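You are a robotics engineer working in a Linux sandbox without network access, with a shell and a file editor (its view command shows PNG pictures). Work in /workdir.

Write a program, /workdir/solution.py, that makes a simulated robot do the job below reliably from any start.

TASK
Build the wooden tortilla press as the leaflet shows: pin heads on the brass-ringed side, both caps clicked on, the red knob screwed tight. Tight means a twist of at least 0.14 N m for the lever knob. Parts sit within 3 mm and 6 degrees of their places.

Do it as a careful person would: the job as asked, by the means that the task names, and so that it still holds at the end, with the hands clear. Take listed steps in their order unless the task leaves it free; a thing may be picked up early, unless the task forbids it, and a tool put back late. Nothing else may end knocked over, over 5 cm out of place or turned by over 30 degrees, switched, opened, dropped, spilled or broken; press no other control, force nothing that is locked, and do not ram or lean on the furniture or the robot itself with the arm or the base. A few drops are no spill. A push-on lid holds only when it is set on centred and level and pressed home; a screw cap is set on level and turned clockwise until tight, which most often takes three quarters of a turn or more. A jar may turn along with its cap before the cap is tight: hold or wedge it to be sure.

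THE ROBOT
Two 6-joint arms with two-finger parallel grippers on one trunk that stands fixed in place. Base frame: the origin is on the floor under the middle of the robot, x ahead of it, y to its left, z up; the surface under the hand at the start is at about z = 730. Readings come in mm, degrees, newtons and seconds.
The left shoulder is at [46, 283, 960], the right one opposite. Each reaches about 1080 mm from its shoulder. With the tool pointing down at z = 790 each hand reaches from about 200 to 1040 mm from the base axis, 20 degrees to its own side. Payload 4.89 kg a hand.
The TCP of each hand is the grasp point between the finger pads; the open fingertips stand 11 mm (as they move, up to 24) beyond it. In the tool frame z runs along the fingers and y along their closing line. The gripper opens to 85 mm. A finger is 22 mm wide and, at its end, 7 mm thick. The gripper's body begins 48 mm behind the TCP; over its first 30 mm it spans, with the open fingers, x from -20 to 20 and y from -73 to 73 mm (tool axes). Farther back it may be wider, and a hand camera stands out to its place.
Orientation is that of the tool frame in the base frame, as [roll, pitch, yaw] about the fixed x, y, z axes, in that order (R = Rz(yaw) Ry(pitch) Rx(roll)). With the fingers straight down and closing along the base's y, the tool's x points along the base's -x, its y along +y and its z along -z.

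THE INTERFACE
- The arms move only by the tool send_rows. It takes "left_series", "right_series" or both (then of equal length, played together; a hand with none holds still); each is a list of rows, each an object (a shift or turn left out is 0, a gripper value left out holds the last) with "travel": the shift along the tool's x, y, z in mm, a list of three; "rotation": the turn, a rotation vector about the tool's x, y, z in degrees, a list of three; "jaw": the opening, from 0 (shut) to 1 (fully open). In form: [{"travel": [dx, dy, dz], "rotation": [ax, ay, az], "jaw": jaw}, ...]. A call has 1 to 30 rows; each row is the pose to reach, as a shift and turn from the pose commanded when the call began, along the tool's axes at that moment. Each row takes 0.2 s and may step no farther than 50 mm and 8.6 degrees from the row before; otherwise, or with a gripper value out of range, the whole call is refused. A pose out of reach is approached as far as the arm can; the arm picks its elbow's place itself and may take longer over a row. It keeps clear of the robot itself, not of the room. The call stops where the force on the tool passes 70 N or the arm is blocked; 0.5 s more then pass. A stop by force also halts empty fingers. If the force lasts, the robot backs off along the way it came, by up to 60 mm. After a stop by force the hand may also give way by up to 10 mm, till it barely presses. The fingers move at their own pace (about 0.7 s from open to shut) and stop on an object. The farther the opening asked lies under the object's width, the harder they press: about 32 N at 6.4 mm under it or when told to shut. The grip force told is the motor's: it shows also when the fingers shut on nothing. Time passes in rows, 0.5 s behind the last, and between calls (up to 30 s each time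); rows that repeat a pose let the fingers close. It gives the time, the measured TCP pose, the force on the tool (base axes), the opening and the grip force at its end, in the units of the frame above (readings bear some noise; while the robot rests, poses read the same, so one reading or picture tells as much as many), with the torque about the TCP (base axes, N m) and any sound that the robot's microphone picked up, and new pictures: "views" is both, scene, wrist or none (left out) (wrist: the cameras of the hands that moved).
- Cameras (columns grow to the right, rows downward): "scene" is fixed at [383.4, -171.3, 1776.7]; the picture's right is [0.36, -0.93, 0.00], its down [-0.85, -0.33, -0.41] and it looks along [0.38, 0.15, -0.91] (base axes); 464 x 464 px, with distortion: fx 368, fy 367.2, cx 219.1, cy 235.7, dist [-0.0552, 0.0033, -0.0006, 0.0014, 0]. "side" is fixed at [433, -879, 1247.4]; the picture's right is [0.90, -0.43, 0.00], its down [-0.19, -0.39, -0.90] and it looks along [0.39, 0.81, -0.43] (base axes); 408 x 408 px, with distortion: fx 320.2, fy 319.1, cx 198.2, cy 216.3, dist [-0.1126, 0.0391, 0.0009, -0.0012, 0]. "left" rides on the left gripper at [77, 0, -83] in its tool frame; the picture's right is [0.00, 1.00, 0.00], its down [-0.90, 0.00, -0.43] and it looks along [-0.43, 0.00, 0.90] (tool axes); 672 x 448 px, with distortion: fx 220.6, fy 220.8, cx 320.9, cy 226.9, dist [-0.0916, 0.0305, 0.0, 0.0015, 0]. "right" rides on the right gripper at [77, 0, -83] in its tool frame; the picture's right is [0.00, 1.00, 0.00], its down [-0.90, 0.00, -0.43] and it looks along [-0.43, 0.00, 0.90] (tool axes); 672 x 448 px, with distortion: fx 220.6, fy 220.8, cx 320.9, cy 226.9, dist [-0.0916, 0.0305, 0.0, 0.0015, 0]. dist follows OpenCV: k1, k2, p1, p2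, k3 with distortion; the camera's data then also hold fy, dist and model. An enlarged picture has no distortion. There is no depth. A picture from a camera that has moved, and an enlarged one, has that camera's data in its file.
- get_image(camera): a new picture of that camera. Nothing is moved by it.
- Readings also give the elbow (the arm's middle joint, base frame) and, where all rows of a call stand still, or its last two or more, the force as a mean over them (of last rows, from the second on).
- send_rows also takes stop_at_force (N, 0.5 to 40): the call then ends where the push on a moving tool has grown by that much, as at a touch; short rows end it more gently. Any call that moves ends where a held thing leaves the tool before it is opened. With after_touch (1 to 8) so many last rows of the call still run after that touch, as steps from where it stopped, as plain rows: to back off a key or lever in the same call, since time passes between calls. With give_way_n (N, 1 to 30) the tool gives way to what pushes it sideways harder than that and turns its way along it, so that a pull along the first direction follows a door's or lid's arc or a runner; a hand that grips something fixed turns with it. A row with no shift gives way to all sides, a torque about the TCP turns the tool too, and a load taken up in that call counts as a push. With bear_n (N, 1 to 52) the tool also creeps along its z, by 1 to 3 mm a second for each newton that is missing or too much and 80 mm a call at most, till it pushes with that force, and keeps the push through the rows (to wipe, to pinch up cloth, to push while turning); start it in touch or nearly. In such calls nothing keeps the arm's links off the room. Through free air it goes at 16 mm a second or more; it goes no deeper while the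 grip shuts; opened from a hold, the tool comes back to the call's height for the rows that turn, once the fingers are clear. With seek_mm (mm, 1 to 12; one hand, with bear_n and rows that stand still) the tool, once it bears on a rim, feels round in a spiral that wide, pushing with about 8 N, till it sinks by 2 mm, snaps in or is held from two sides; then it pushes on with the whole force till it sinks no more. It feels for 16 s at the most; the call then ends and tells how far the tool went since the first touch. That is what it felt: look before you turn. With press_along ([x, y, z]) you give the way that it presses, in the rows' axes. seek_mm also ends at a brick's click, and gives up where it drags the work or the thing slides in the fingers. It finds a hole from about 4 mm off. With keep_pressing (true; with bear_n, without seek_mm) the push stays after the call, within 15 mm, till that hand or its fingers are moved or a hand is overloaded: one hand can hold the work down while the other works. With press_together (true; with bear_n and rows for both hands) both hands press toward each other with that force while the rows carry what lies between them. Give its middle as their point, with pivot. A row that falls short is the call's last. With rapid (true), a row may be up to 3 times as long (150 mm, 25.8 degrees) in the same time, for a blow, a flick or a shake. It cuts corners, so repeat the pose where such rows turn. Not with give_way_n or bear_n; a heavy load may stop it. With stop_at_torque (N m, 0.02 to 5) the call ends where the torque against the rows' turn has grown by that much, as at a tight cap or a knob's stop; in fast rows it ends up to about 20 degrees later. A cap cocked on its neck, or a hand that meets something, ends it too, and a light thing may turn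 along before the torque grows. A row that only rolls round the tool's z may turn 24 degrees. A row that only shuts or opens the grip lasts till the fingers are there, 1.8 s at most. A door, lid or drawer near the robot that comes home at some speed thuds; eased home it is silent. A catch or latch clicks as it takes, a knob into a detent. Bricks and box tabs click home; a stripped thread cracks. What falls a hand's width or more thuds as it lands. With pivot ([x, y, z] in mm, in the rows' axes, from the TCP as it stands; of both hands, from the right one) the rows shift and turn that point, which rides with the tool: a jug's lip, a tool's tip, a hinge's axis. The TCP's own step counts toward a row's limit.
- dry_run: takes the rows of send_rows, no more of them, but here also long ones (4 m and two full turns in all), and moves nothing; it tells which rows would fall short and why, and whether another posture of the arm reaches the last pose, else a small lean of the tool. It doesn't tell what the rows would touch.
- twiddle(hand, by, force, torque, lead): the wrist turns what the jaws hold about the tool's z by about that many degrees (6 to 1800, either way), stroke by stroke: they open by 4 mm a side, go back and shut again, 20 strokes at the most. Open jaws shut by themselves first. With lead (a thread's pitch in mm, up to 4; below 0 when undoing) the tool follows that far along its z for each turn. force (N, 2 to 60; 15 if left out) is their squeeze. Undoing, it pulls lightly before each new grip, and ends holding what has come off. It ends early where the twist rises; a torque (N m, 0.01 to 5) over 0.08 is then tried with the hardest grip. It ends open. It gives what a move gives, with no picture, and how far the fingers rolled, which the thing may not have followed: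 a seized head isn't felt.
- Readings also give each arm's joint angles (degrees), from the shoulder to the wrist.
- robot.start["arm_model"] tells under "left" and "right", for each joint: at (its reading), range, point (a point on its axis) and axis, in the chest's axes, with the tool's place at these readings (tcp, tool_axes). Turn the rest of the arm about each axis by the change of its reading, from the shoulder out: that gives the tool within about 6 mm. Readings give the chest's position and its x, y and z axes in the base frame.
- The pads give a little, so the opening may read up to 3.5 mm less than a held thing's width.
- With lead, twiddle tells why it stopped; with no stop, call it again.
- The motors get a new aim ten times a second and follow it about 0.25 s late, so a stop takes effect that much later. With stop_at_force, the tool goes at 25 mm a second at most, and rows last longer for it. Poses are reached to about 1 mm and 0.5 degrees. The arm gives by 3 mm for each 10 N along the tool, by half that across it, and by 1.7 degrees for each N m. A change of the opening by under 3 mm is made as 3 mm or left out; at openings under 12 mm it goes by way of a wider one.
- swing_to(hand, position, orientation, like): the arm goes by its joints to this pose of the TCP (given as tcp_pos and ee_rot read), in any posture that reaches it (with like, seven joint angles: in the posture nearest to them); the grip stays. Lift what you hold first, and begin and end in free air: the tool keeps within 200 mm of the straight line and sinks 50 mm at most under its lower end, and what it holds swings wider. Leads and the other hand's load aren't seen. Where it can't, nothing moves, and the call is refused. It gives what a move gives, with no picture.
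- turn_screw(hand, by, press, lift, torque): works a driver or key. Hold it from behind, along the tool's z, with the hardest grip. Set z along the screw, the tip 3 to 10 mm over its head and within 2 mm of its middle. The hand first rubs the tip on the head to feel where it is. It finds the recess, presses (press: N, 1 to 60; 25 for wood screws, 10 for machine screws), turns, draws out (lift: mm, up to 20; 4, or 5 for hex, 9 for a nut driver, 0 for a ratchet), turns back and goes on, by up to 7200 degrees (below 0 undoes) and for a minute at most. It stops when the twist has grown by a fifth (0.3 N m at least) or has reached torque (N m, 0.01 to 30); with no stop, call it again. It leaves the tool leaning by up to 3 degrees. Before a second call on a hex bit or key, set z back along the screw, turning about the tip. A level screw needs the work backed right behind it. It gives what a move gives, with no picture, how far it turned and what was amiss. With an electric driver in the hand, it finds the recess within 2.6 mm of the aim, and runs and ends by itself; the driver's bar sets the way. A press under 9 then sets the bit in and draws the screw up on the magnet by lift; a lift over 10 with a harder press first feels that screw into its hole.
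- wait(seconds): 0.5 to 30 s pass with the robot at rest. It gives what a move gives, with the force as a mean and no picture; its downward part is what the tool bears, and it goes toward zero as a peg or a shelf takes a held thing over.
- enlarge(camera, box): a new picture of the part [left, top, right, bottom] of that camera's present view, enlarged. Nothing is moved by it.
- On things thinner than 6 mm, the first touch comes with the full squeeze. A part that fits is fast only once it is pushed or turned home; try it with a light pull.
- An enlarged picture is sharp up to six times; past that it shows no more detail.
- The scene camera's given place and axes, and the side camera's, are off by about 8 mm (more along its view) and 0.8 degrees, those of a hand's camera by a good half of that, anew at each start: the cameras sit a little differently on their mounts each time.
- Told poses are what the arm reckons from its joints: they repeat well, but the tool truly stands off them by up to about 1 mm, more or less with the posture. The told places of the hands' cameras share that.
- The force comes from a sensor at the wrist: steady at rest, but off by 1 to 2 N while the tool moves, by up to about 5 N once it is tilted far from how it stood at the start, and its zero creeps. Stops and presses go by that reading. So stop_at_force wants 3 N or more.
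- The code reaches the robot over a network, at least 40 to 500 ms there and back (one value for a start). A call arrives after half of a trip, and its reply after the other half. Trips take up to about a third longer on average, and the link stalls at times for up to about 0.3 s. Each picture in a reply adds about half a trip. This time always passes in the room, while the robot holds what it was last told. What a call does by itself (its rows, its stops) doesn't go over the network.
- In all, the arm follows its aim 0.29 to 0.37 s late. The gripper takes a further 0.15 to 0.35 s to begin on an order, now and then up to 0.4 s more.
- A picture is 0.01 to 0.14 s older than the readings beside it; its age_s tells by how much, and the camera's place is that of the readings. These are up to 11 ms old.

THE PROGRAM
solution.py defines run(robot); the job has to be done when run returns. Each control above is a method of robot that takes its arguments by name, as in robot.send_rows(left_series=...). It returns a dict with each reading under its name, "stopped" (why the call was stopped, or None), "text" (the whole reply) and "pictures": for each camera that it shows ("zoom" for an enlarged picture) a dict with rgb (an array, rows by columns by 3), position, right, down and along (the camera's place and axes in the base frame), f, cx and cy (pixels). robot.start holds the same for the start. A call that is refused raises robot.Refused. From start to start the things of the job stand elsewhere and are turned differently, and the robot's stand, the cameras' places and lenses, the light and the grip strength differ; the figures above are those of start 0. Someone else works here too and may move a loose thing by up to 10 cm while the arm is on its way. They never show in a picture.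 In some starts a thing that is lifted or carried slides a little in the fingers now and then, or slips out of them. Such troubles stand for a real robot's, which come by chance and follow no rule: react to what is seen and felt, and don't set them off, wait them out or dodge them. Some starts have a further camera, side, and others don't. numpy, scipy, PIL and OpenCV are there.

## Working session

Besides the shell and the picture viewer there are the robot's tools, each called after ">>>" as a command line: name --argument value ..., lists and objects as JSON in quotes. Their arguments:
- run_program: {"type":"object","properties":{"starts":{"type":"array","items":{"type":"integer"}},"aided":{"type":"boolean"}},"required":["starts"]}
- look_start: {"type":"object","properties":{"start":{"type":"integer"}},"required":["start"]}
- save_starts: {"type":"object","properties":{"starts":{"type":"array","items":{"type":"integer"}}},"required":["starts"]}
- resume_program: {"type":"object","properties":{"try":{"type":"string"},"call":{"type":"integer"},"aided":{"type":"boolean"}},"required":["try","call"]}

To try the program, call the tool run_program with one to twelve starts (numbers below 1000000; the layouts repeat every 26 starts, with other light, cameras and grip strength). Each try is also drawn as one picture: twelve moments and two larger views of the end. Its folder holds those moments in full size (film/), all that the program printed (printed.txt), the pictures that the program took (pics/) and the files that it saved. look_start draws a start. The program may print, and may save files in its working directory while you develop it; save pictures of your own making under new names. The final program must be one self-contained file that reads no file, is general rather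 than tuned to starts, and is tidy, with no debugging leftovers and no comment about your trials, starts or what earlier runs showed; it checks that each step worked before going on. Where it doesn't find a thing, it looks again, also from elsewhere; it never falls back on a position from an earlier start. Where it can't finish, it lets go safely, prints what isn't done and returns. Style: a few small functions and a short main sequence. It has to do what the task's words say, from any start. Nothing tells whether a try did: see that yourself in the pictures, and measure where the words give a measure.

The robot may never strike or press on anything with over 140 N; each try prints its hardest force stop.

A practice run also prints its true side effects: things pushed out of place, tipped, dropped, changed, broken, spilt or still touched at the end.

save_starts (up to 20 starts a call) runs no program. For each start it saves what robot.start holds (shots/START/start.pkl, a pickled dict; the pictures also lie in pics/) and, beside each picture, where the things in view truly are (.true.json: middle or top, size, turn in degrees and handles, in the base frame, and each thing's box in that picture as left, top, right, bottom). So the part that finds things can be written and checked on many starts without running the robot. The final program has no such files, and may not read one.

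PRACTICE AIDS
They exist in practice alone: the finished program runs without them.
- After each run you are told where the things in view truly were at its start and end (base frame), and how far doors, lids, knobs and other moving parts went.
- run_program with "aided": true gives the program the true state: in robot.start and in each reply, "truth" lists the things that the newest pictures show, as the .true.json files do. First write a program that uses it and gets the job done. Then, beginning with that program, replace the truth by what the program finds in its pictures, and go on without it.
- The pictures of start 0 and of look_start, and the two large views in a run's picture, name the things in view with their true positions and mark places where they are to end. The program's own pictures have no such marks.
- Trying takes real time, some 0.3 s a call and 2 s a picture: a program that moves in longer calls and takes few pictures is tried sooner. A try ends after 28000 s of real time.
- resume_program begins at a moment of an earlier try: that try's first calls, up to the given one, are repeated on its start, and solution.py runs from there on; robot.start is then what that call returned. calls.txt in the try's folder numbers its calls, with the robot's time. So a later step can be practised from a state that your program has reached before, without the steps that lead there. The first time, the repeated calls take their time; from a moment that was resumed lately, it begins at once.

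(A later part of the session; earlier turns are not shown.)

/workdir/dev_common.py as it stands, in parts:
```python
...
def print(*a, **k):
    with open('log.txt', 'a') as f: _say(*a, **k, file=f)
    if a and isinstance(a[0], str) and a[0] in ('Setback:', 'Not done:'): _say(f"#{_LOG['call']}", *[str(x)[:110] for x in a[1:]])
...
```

View /workdir/v/end43_0.png

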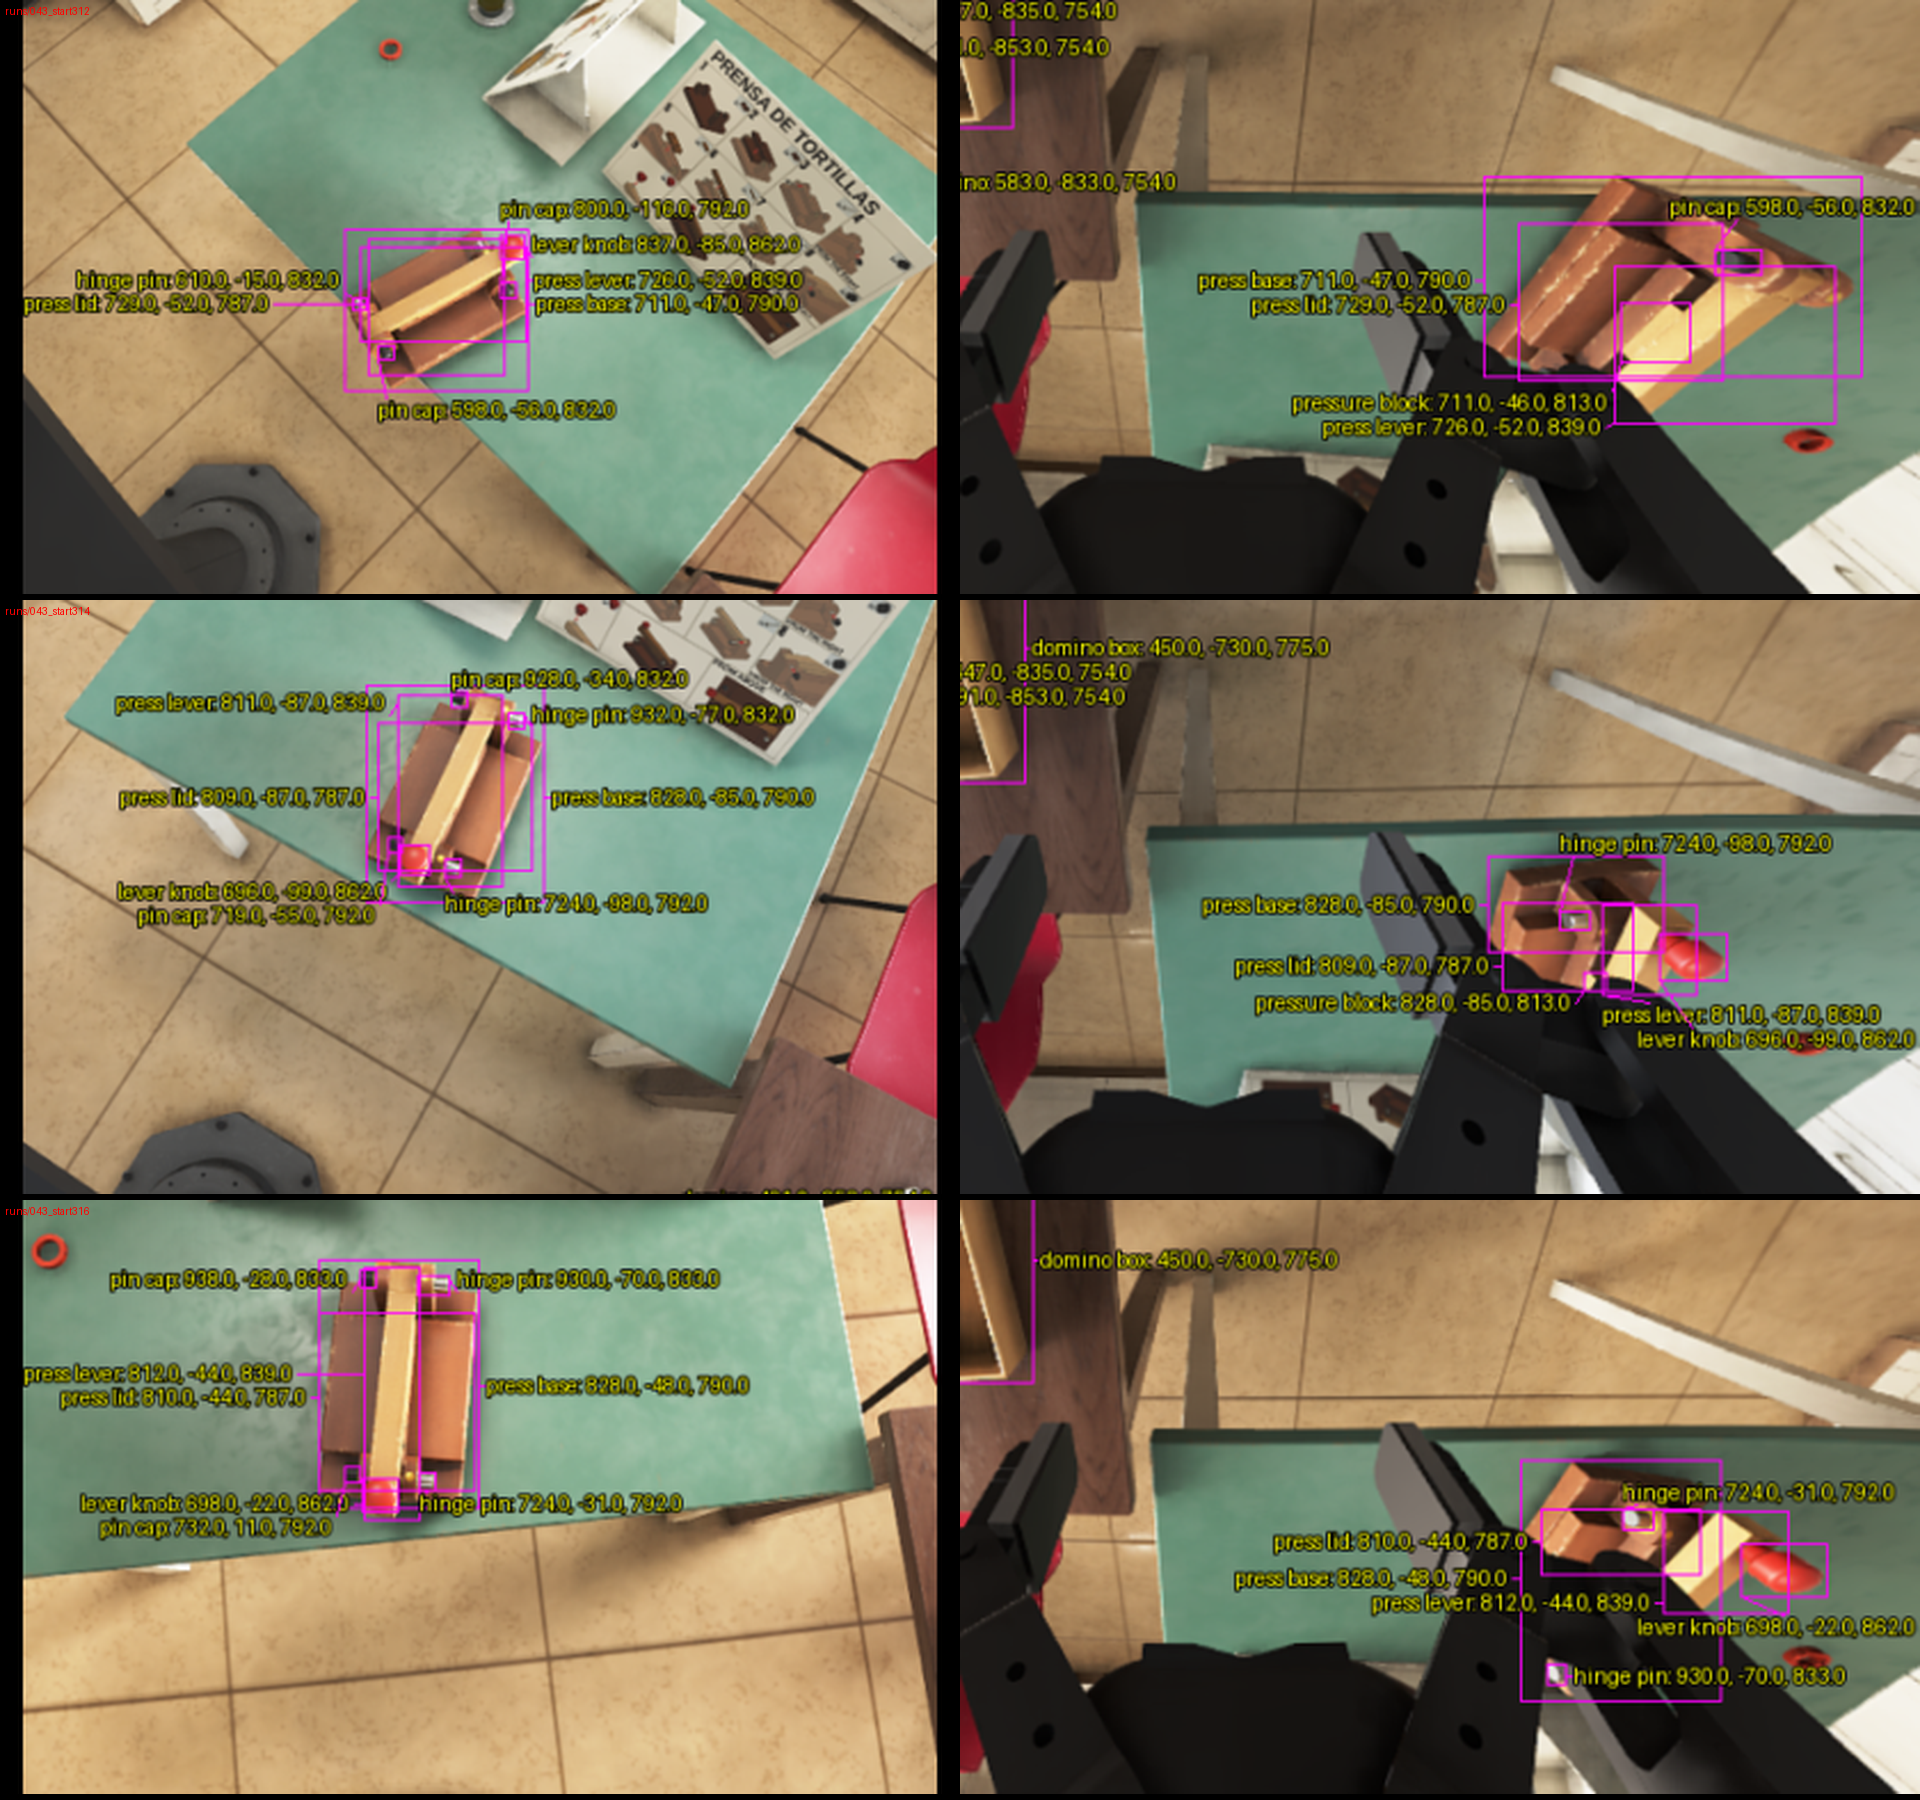

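View /workdir/v/end43_1.png

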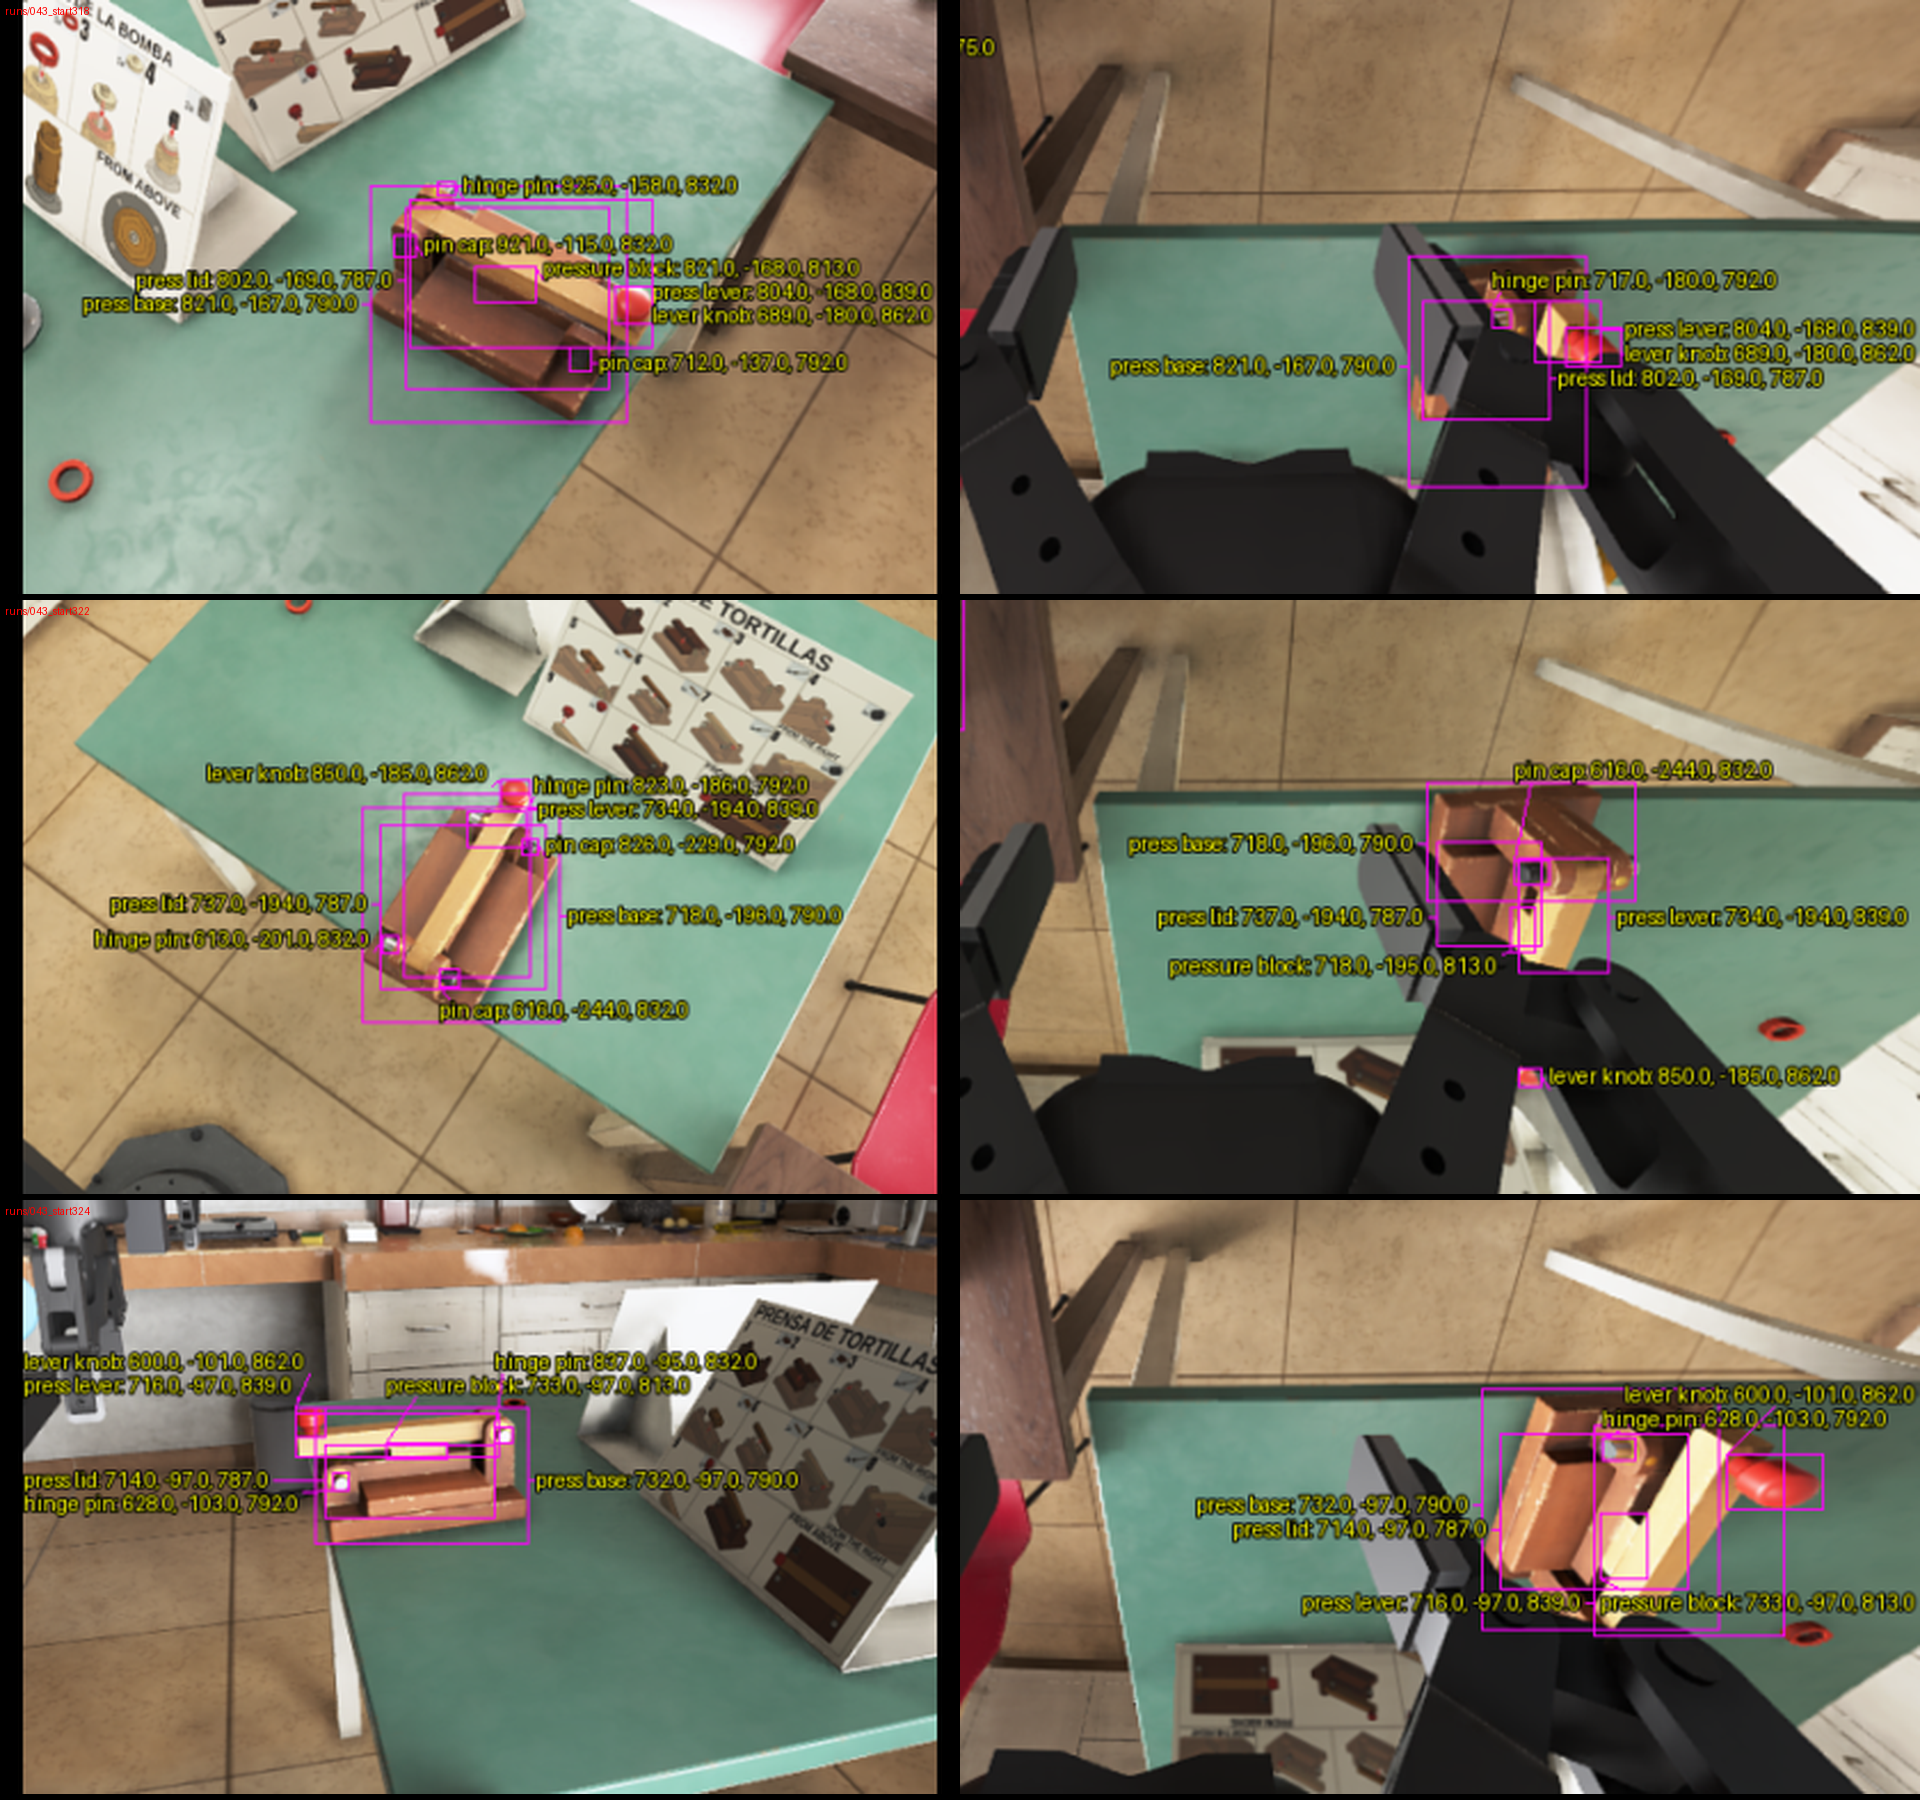

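View /workdir/v/end43_2.png

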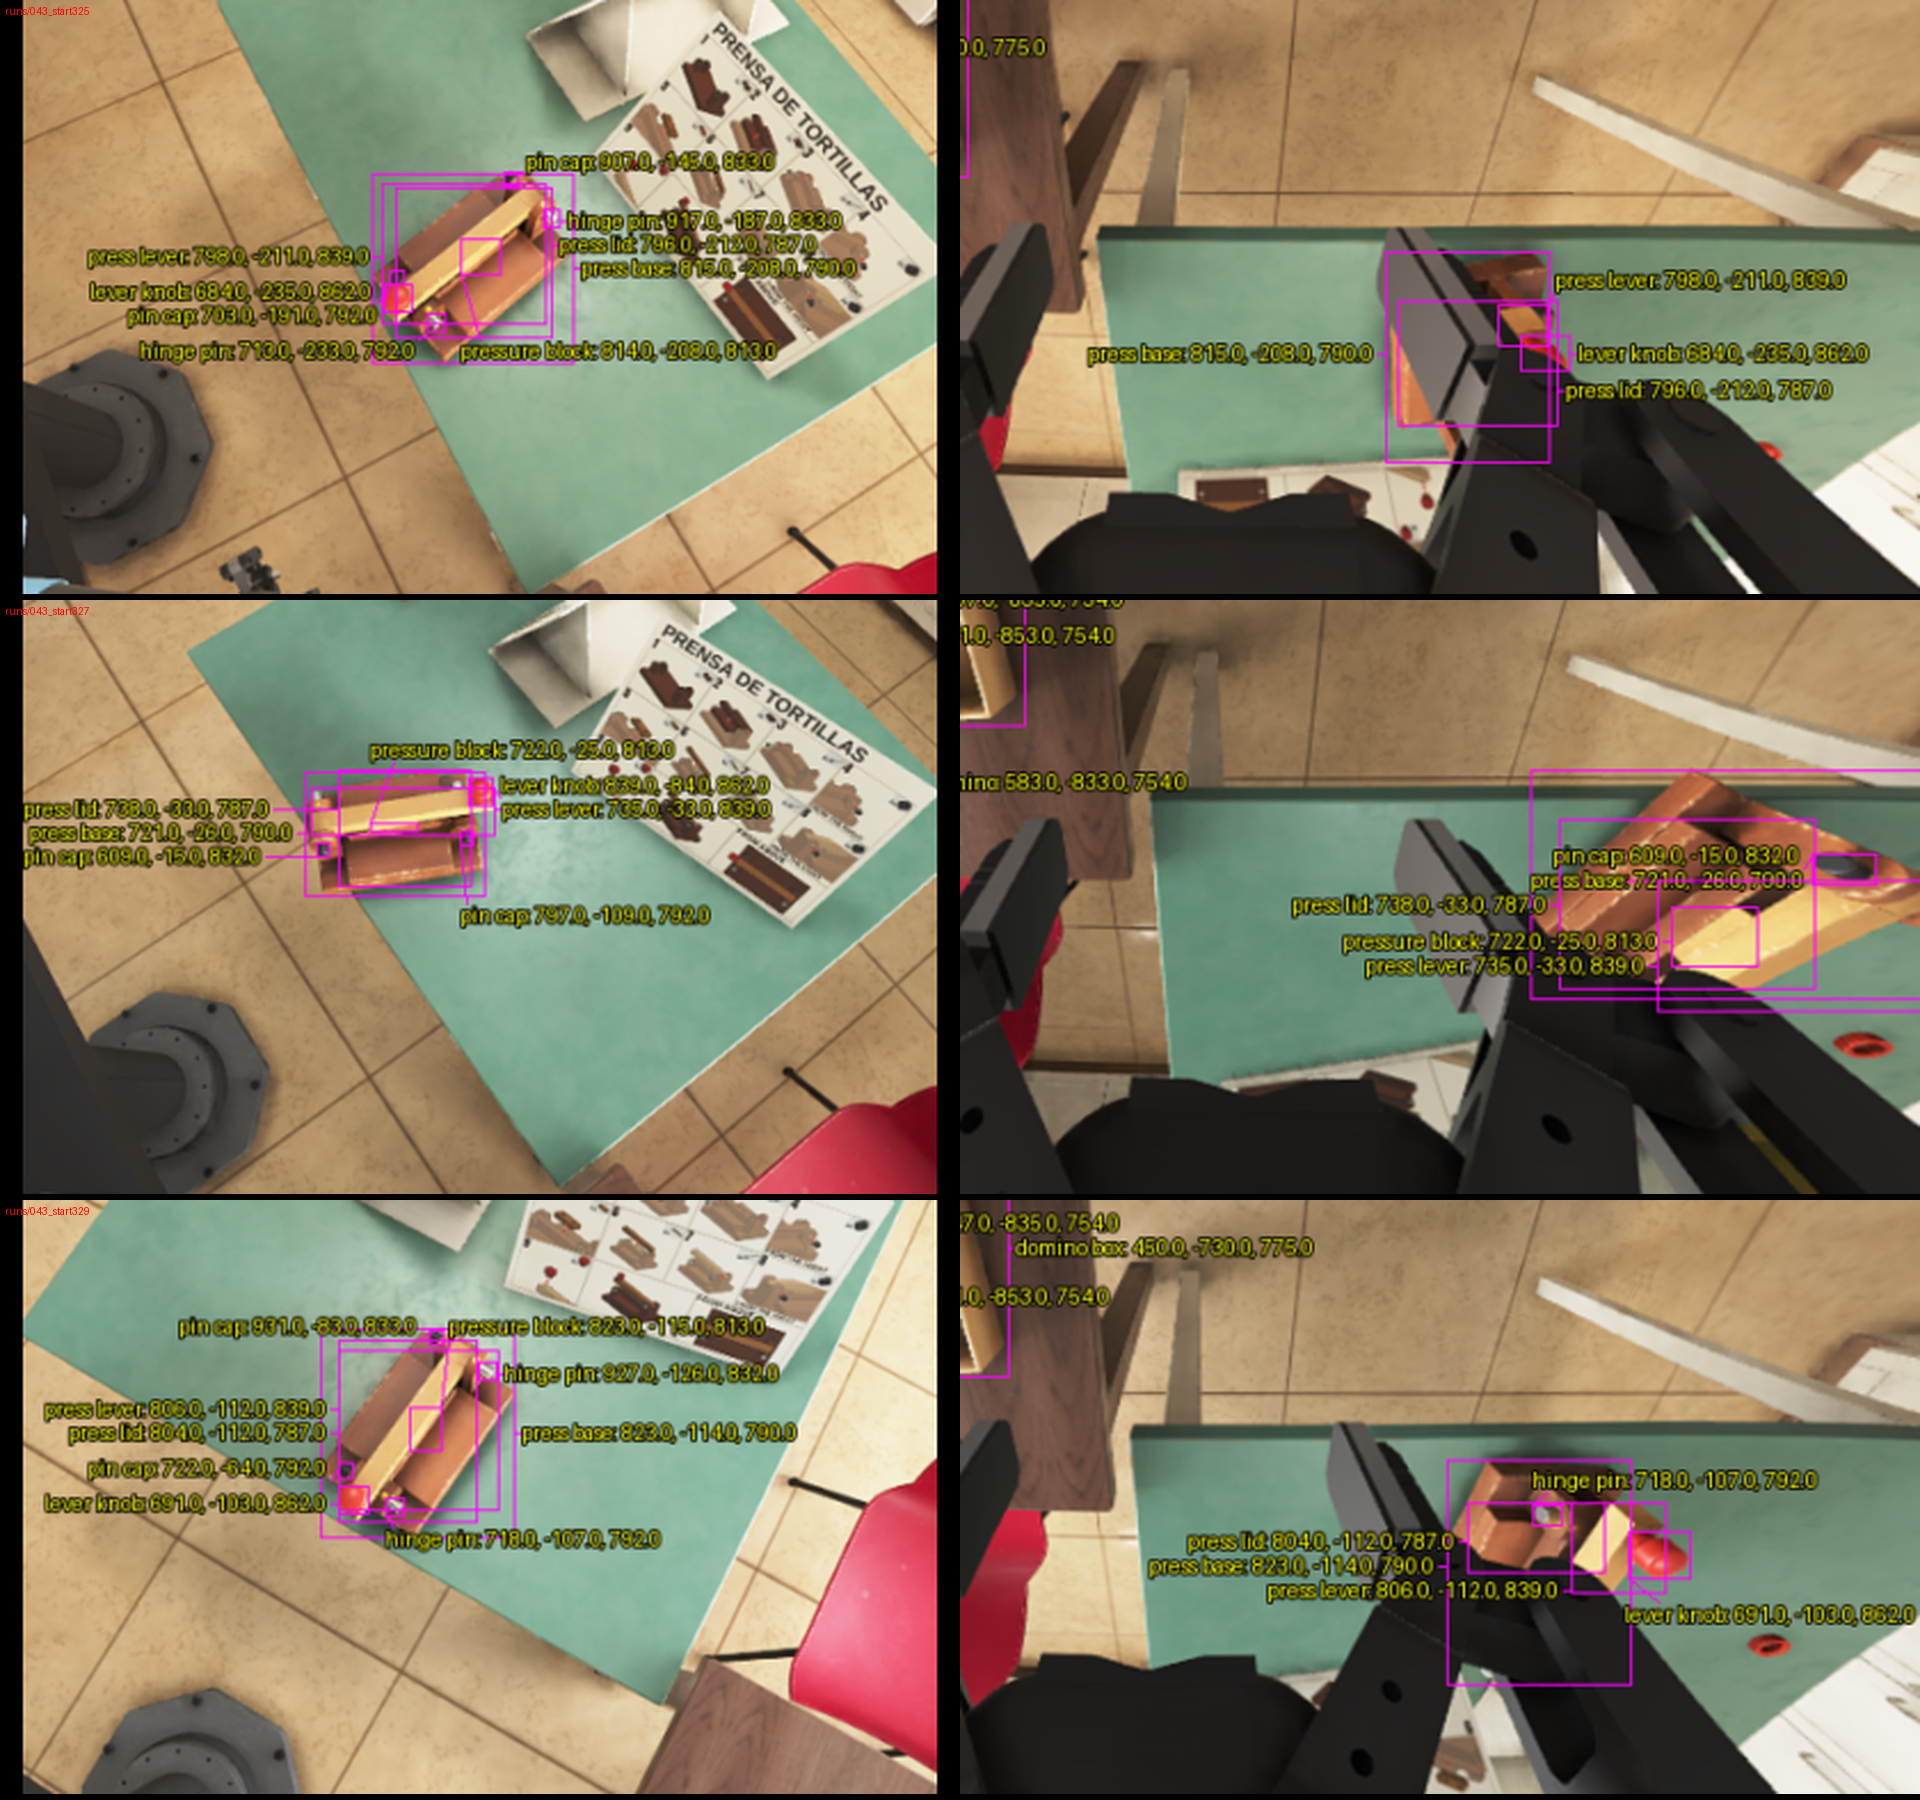

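View /workdir/v/end43_3.png

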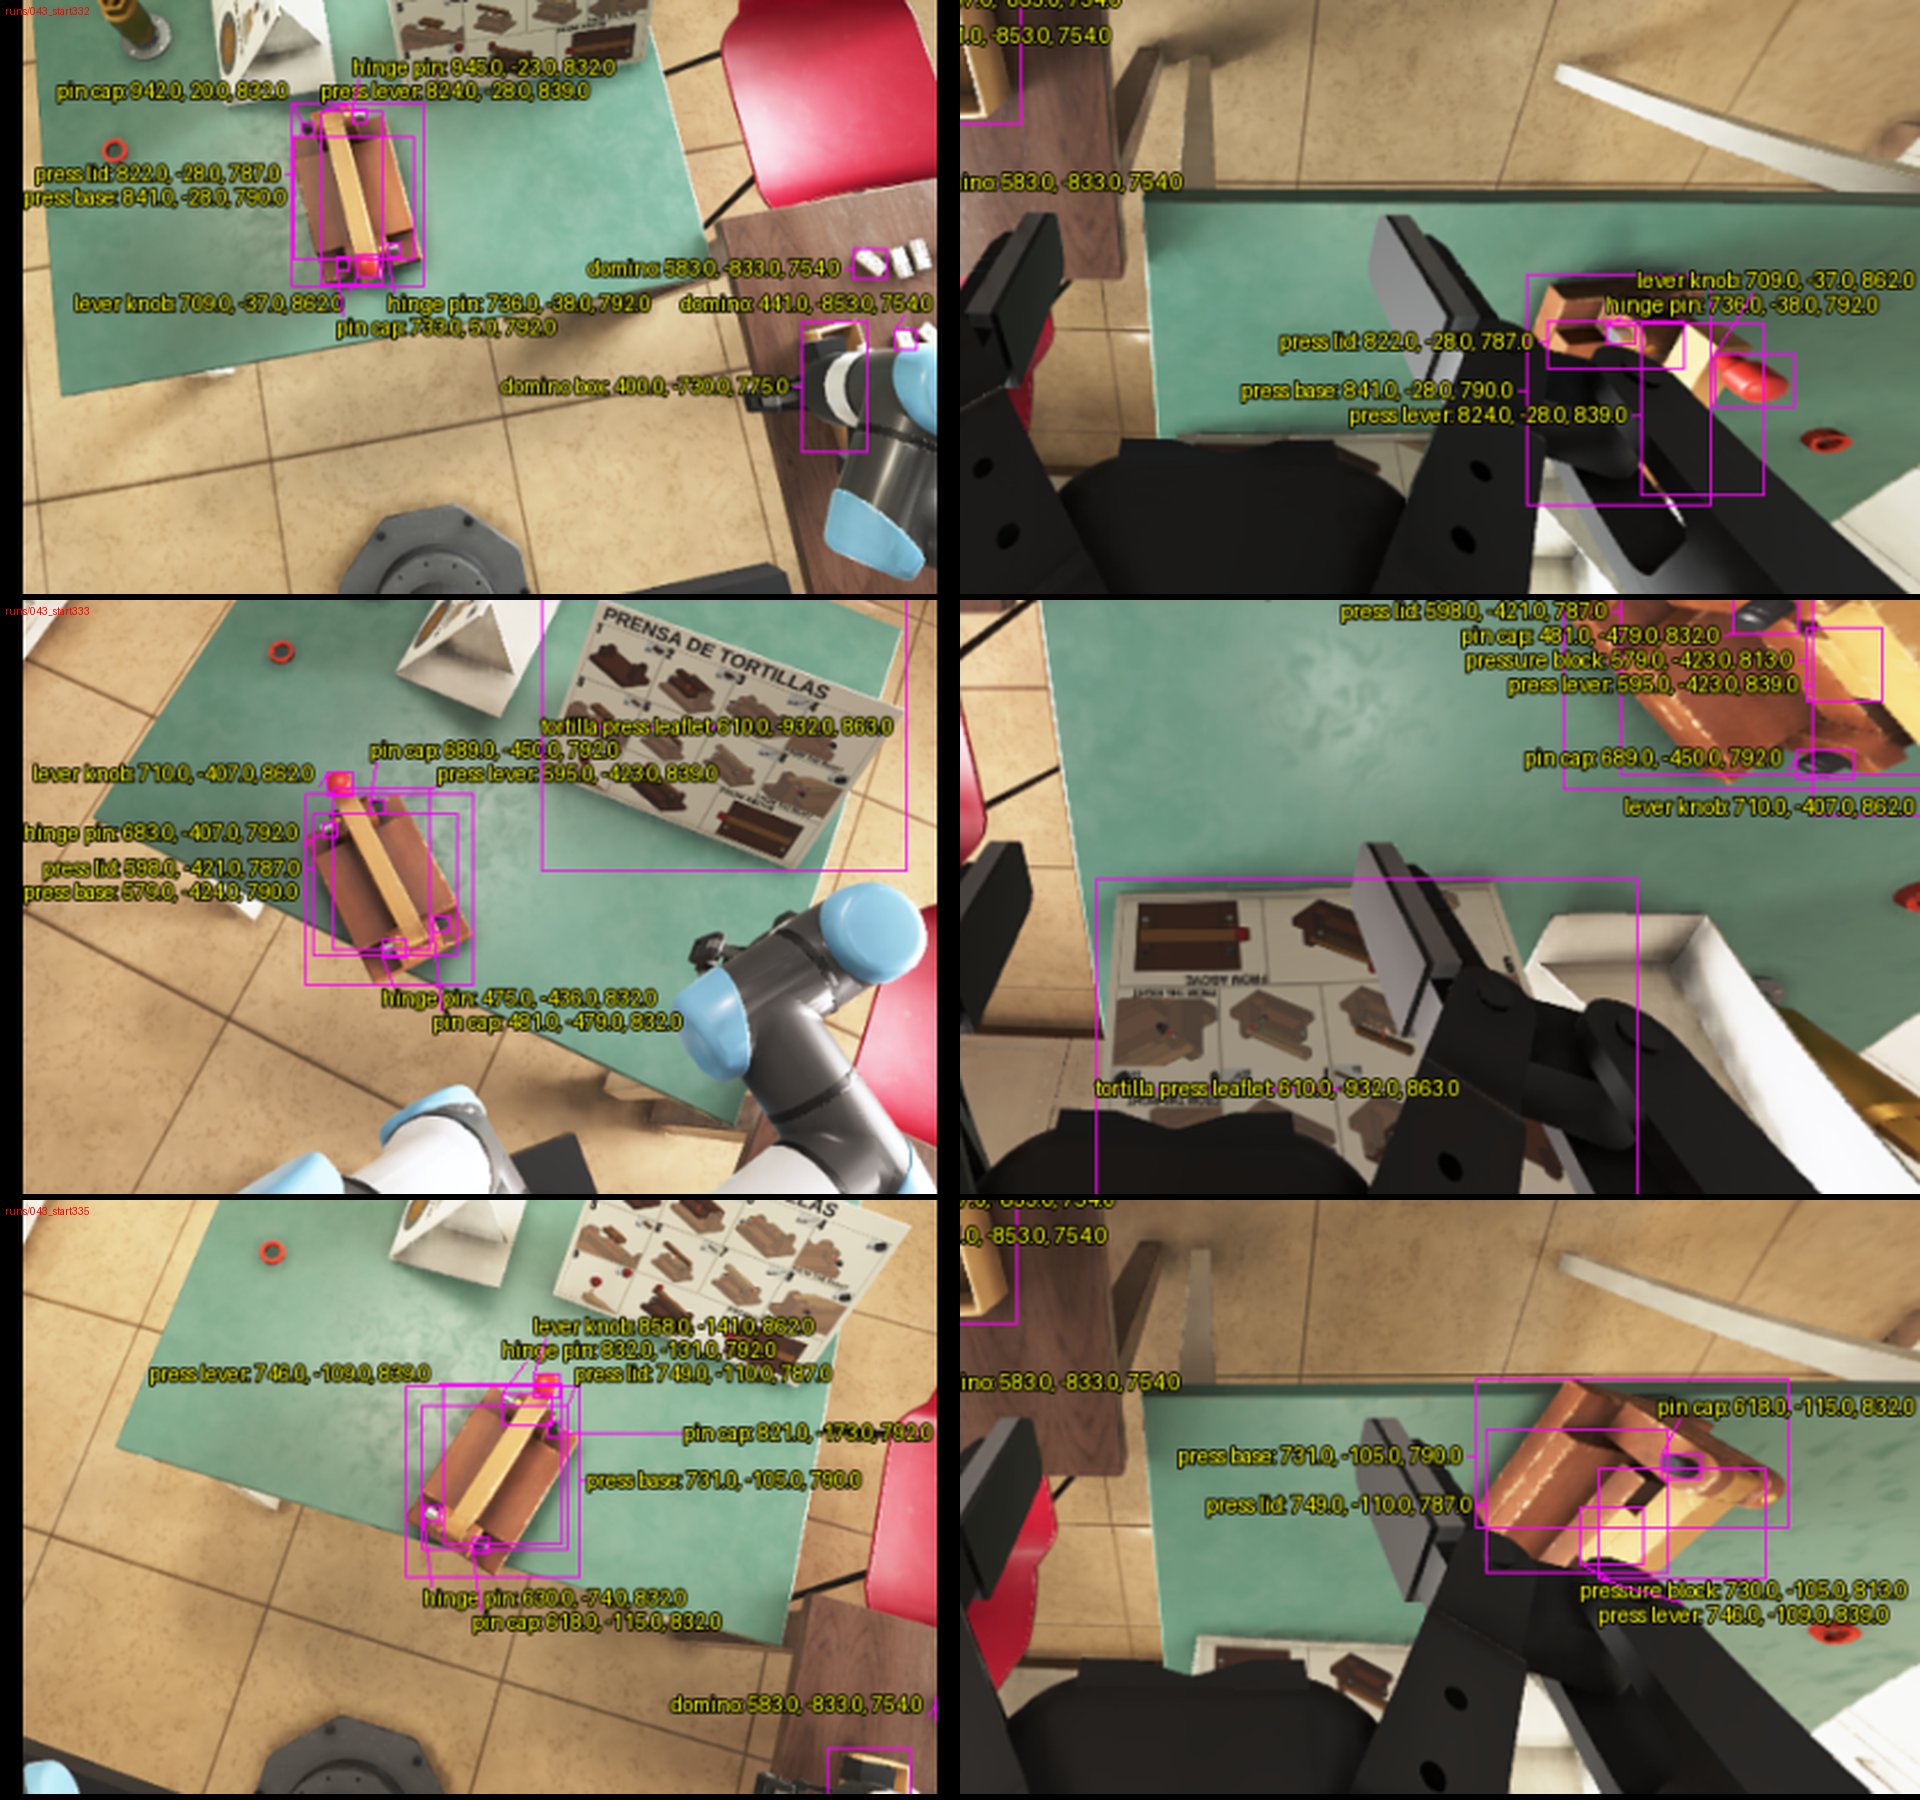

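```bash
cd /workdir && python - <<'E'
import numpy as np
W=dict(lid=(0,19,787.3),block=(0,0,813),lever=(0,15.9,839),pinL=(-2.7,105,792),pinH=(-2.7,-105,832),knob=(0,132,862),capL=(40.5,105,792),capH=(40.5,-105,832))
D={312:dict(base=(711,-47),lid=(729,-52,787),block=(711,-46,813),lever=(726,-52,839),pinH=(610,-15,832),knob=(837,-85,862),capL=(800,-116,792),capH=(598,-56,832)),
314:dict(base=(828,-85),lid=(809,-87,787),block=(828,-85,813),lever=(811,-87,839),pinL=(724,-98,792),pinH=(932,-77,832),knob=(696,-99,862),capL=(719,-55,792),capH=(928,-34,832)),
316:dict(base=(828,-48),lid=(810,-44,787),lever=(812,-44,839),pinL=(724,-31,792),pinH=(930,-70,833),knob=(698,-22,862),capL=(732,11,792),capH=(938,-28,833)),
318:dict(base=(821,-167),lid=(802,-169,787),block=(821,-168,813),lever=(804,-168,839),pinL=(717,-180,792),pinH=(925,-158,832),knob=(689,-180,862),capL=(712,-137,792),capH=(921,-115,832)),
322:dict(base=(718,-196),lid=(737,-194,787),block=(718,-195,813),lever=(734,-194,839),pinL=(823,-186,792),pinH=(613,-201,832),knob=(850,-185,862),capL=(826,-229,792),capH=(616,-244,832)),
324:dict(base=(732,-97),lid=(714,-97,787),block=(733,-97,813),lever=(716,-97,839),pinL=(628,-103,792),pinH=(837,-95,832),knob=(600,-101,862)),
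325:dict(base=(815,-208),lid=(796,-212,787),block=(814,-208,813),lever=(798,-211,839),pinL=(713,-233,792),pinH=(917,-187,833),knob=(684,-235,862),capL=(703,-191,792),capH=(907,-145,833)),
327:dict(base=(721,-26),lid=(738,-33,787),block=(722,-25,813),lever=(735,-33,839),knob=(839,-84,862),capL=(797,-109,792),capH=(609,-15,832)),
329:dict(base=(823,-114),lid=(804,-112,787),block=(823,-115,813),lever=(806,-112,839),pinL=(718,-107,792),pinH=(927,-126,832),knob=(691,-103,862),capL=(722,-64,792),capH=(931,-83,833)),
332:dict(base=(841,-28),lid=(822,-28,787),lever=(824,-28,839),pinL=(736,-38,792),pinH=(945,-23,832),knob=(709,-37,862),capL=(733,5,792),capH=(942,20,832)),
333:dict(base=(579,-424),lid=(598,-421,787),block=(579,-423,813),lever=(595,-423,839),pinL=(683,-407,792),pinH=(475,-436,832),knob=(710,-407,862),capL=(689,-450,792),capH=(481,-479,832)),
335:dict(base=(731,-105),lid=(749,-110,787),block=(730,-105,813),lever=(746,-109,839),pinL=(832,-131,792),pinH=(630,-74,832),knob=(858,-141,862),capL=(821,-173,792),capH=(618,-115,832))}
for s,d in D.items():
    b=complex(*d.pop('base'))
    u=sum((complex(*p[:2])-b)*np.conj(complex(*W[k][:2])) for k,p in d.items() if k[:3] in('pin','cap')); u/=abs(u)
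    e={k:round(float(np.hypot(abs(complex(*p[:2])-b-u*complex(*W[k][:2])),p[2]-W[k][2])),1) for k,p in d.items()}
    print(s,'max',max(e.values()),e)
E
grep -n "def screw\|def tighten\|twiddle\|torque" solution.py | head -20
```

```text
312 max 1.1 {'lid': 0.5, 'block': 1.0, 'lever': 0.6, 'pinH': 1.1, 'knob': 0.8, 'capL': 0.5, 'capH': 0.8}
314 max 1.2 {'lid': 0.3, 'block': 0.0, 'lever': 1.2, 'pinL': 0.3, 'pinH': 0.7, 'knob': 1.0, 'capL': 0.5, 'capH': 0.4}
316 max 1.6 {'lid': 0.9, 'lever': 1.1, 'pinL': 0.4, 'pinH': 1.2, 'knob': 1.6, 'capL': 0.4, 'capH': 1.3}
318 max 1.4 {'lid': 0.3, 'block': 1.0, 'lever': 1.4, 'pinL': 0.7, 'pinH': 0.9, 'knob': 1.2, 'capL': 0.8, 'capH': 0.7}
322 max 1.6 {'lid': 0.7, 'block': 1.0, 'lever': 0.9, 'pinL': 0.5, 'pinH': 0.2, 'knob': 1.6, 'capL': 0.4, 'capH': 0.2}
324 max 1.3 {'lid': 1.3, 'block': 1.0, 'lever': 0.6, 'pinL': 1.1, 'pinH': 0.7, 'knob': 1.1}
325 max 3.2 {'lid': 0.6, 'block': 1.0, 'lever': 1.6, 'pinL': 0.9, 'pinH': 1.5, 'knob': 3.2, 'capL': 1.0, 'capH': 1.8}
327 max 1.5 {'lid': 1.5, 'block': 1.4, 'lever': 0.2, 'knob': 1.0, 'capL': 0.3, 'capH': 0.3}
329 max 1.3 {'lid': 0.4, 'block': 1.0, 'lever': 1.3, 'pinL': 0.3, 'pinH': 0.4, 'knob': 1.1, 'capL': 0.2, 'capH': 1.0}
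332 max 1.6 {'lid': 1.4, 'lever': 1.6, 'pinL': 0.6, 'pinH': 0.9, 'knob': 0.7, 'capL': 0.4, 'capH': 0.8}
333 max 1.3 {'lid': 0.5, 'block': 1.0, 'lever': 1.2, 'pinL': 0.5, 'pinH': 0.4, 'knob': 1.3, 'capL': 0.6, 'capH': 0.5}
335 max 1.0 {'lid': 0.5, 'block': 1.0, 'lever': 0.5, 'pinL': 0.7, 'pinH': 0.8, 'knob': 0.1, 'capL': 0.3, 'capH': 0.9}
1604:def tighten(cell, knob):
1610:        text = hand.read(cell.robot.twiddle(hand=hand.side, by=720, force=15, torque=TIGHT, lead=1.0))["text"]
1614:        if "torque asked" in text:
```

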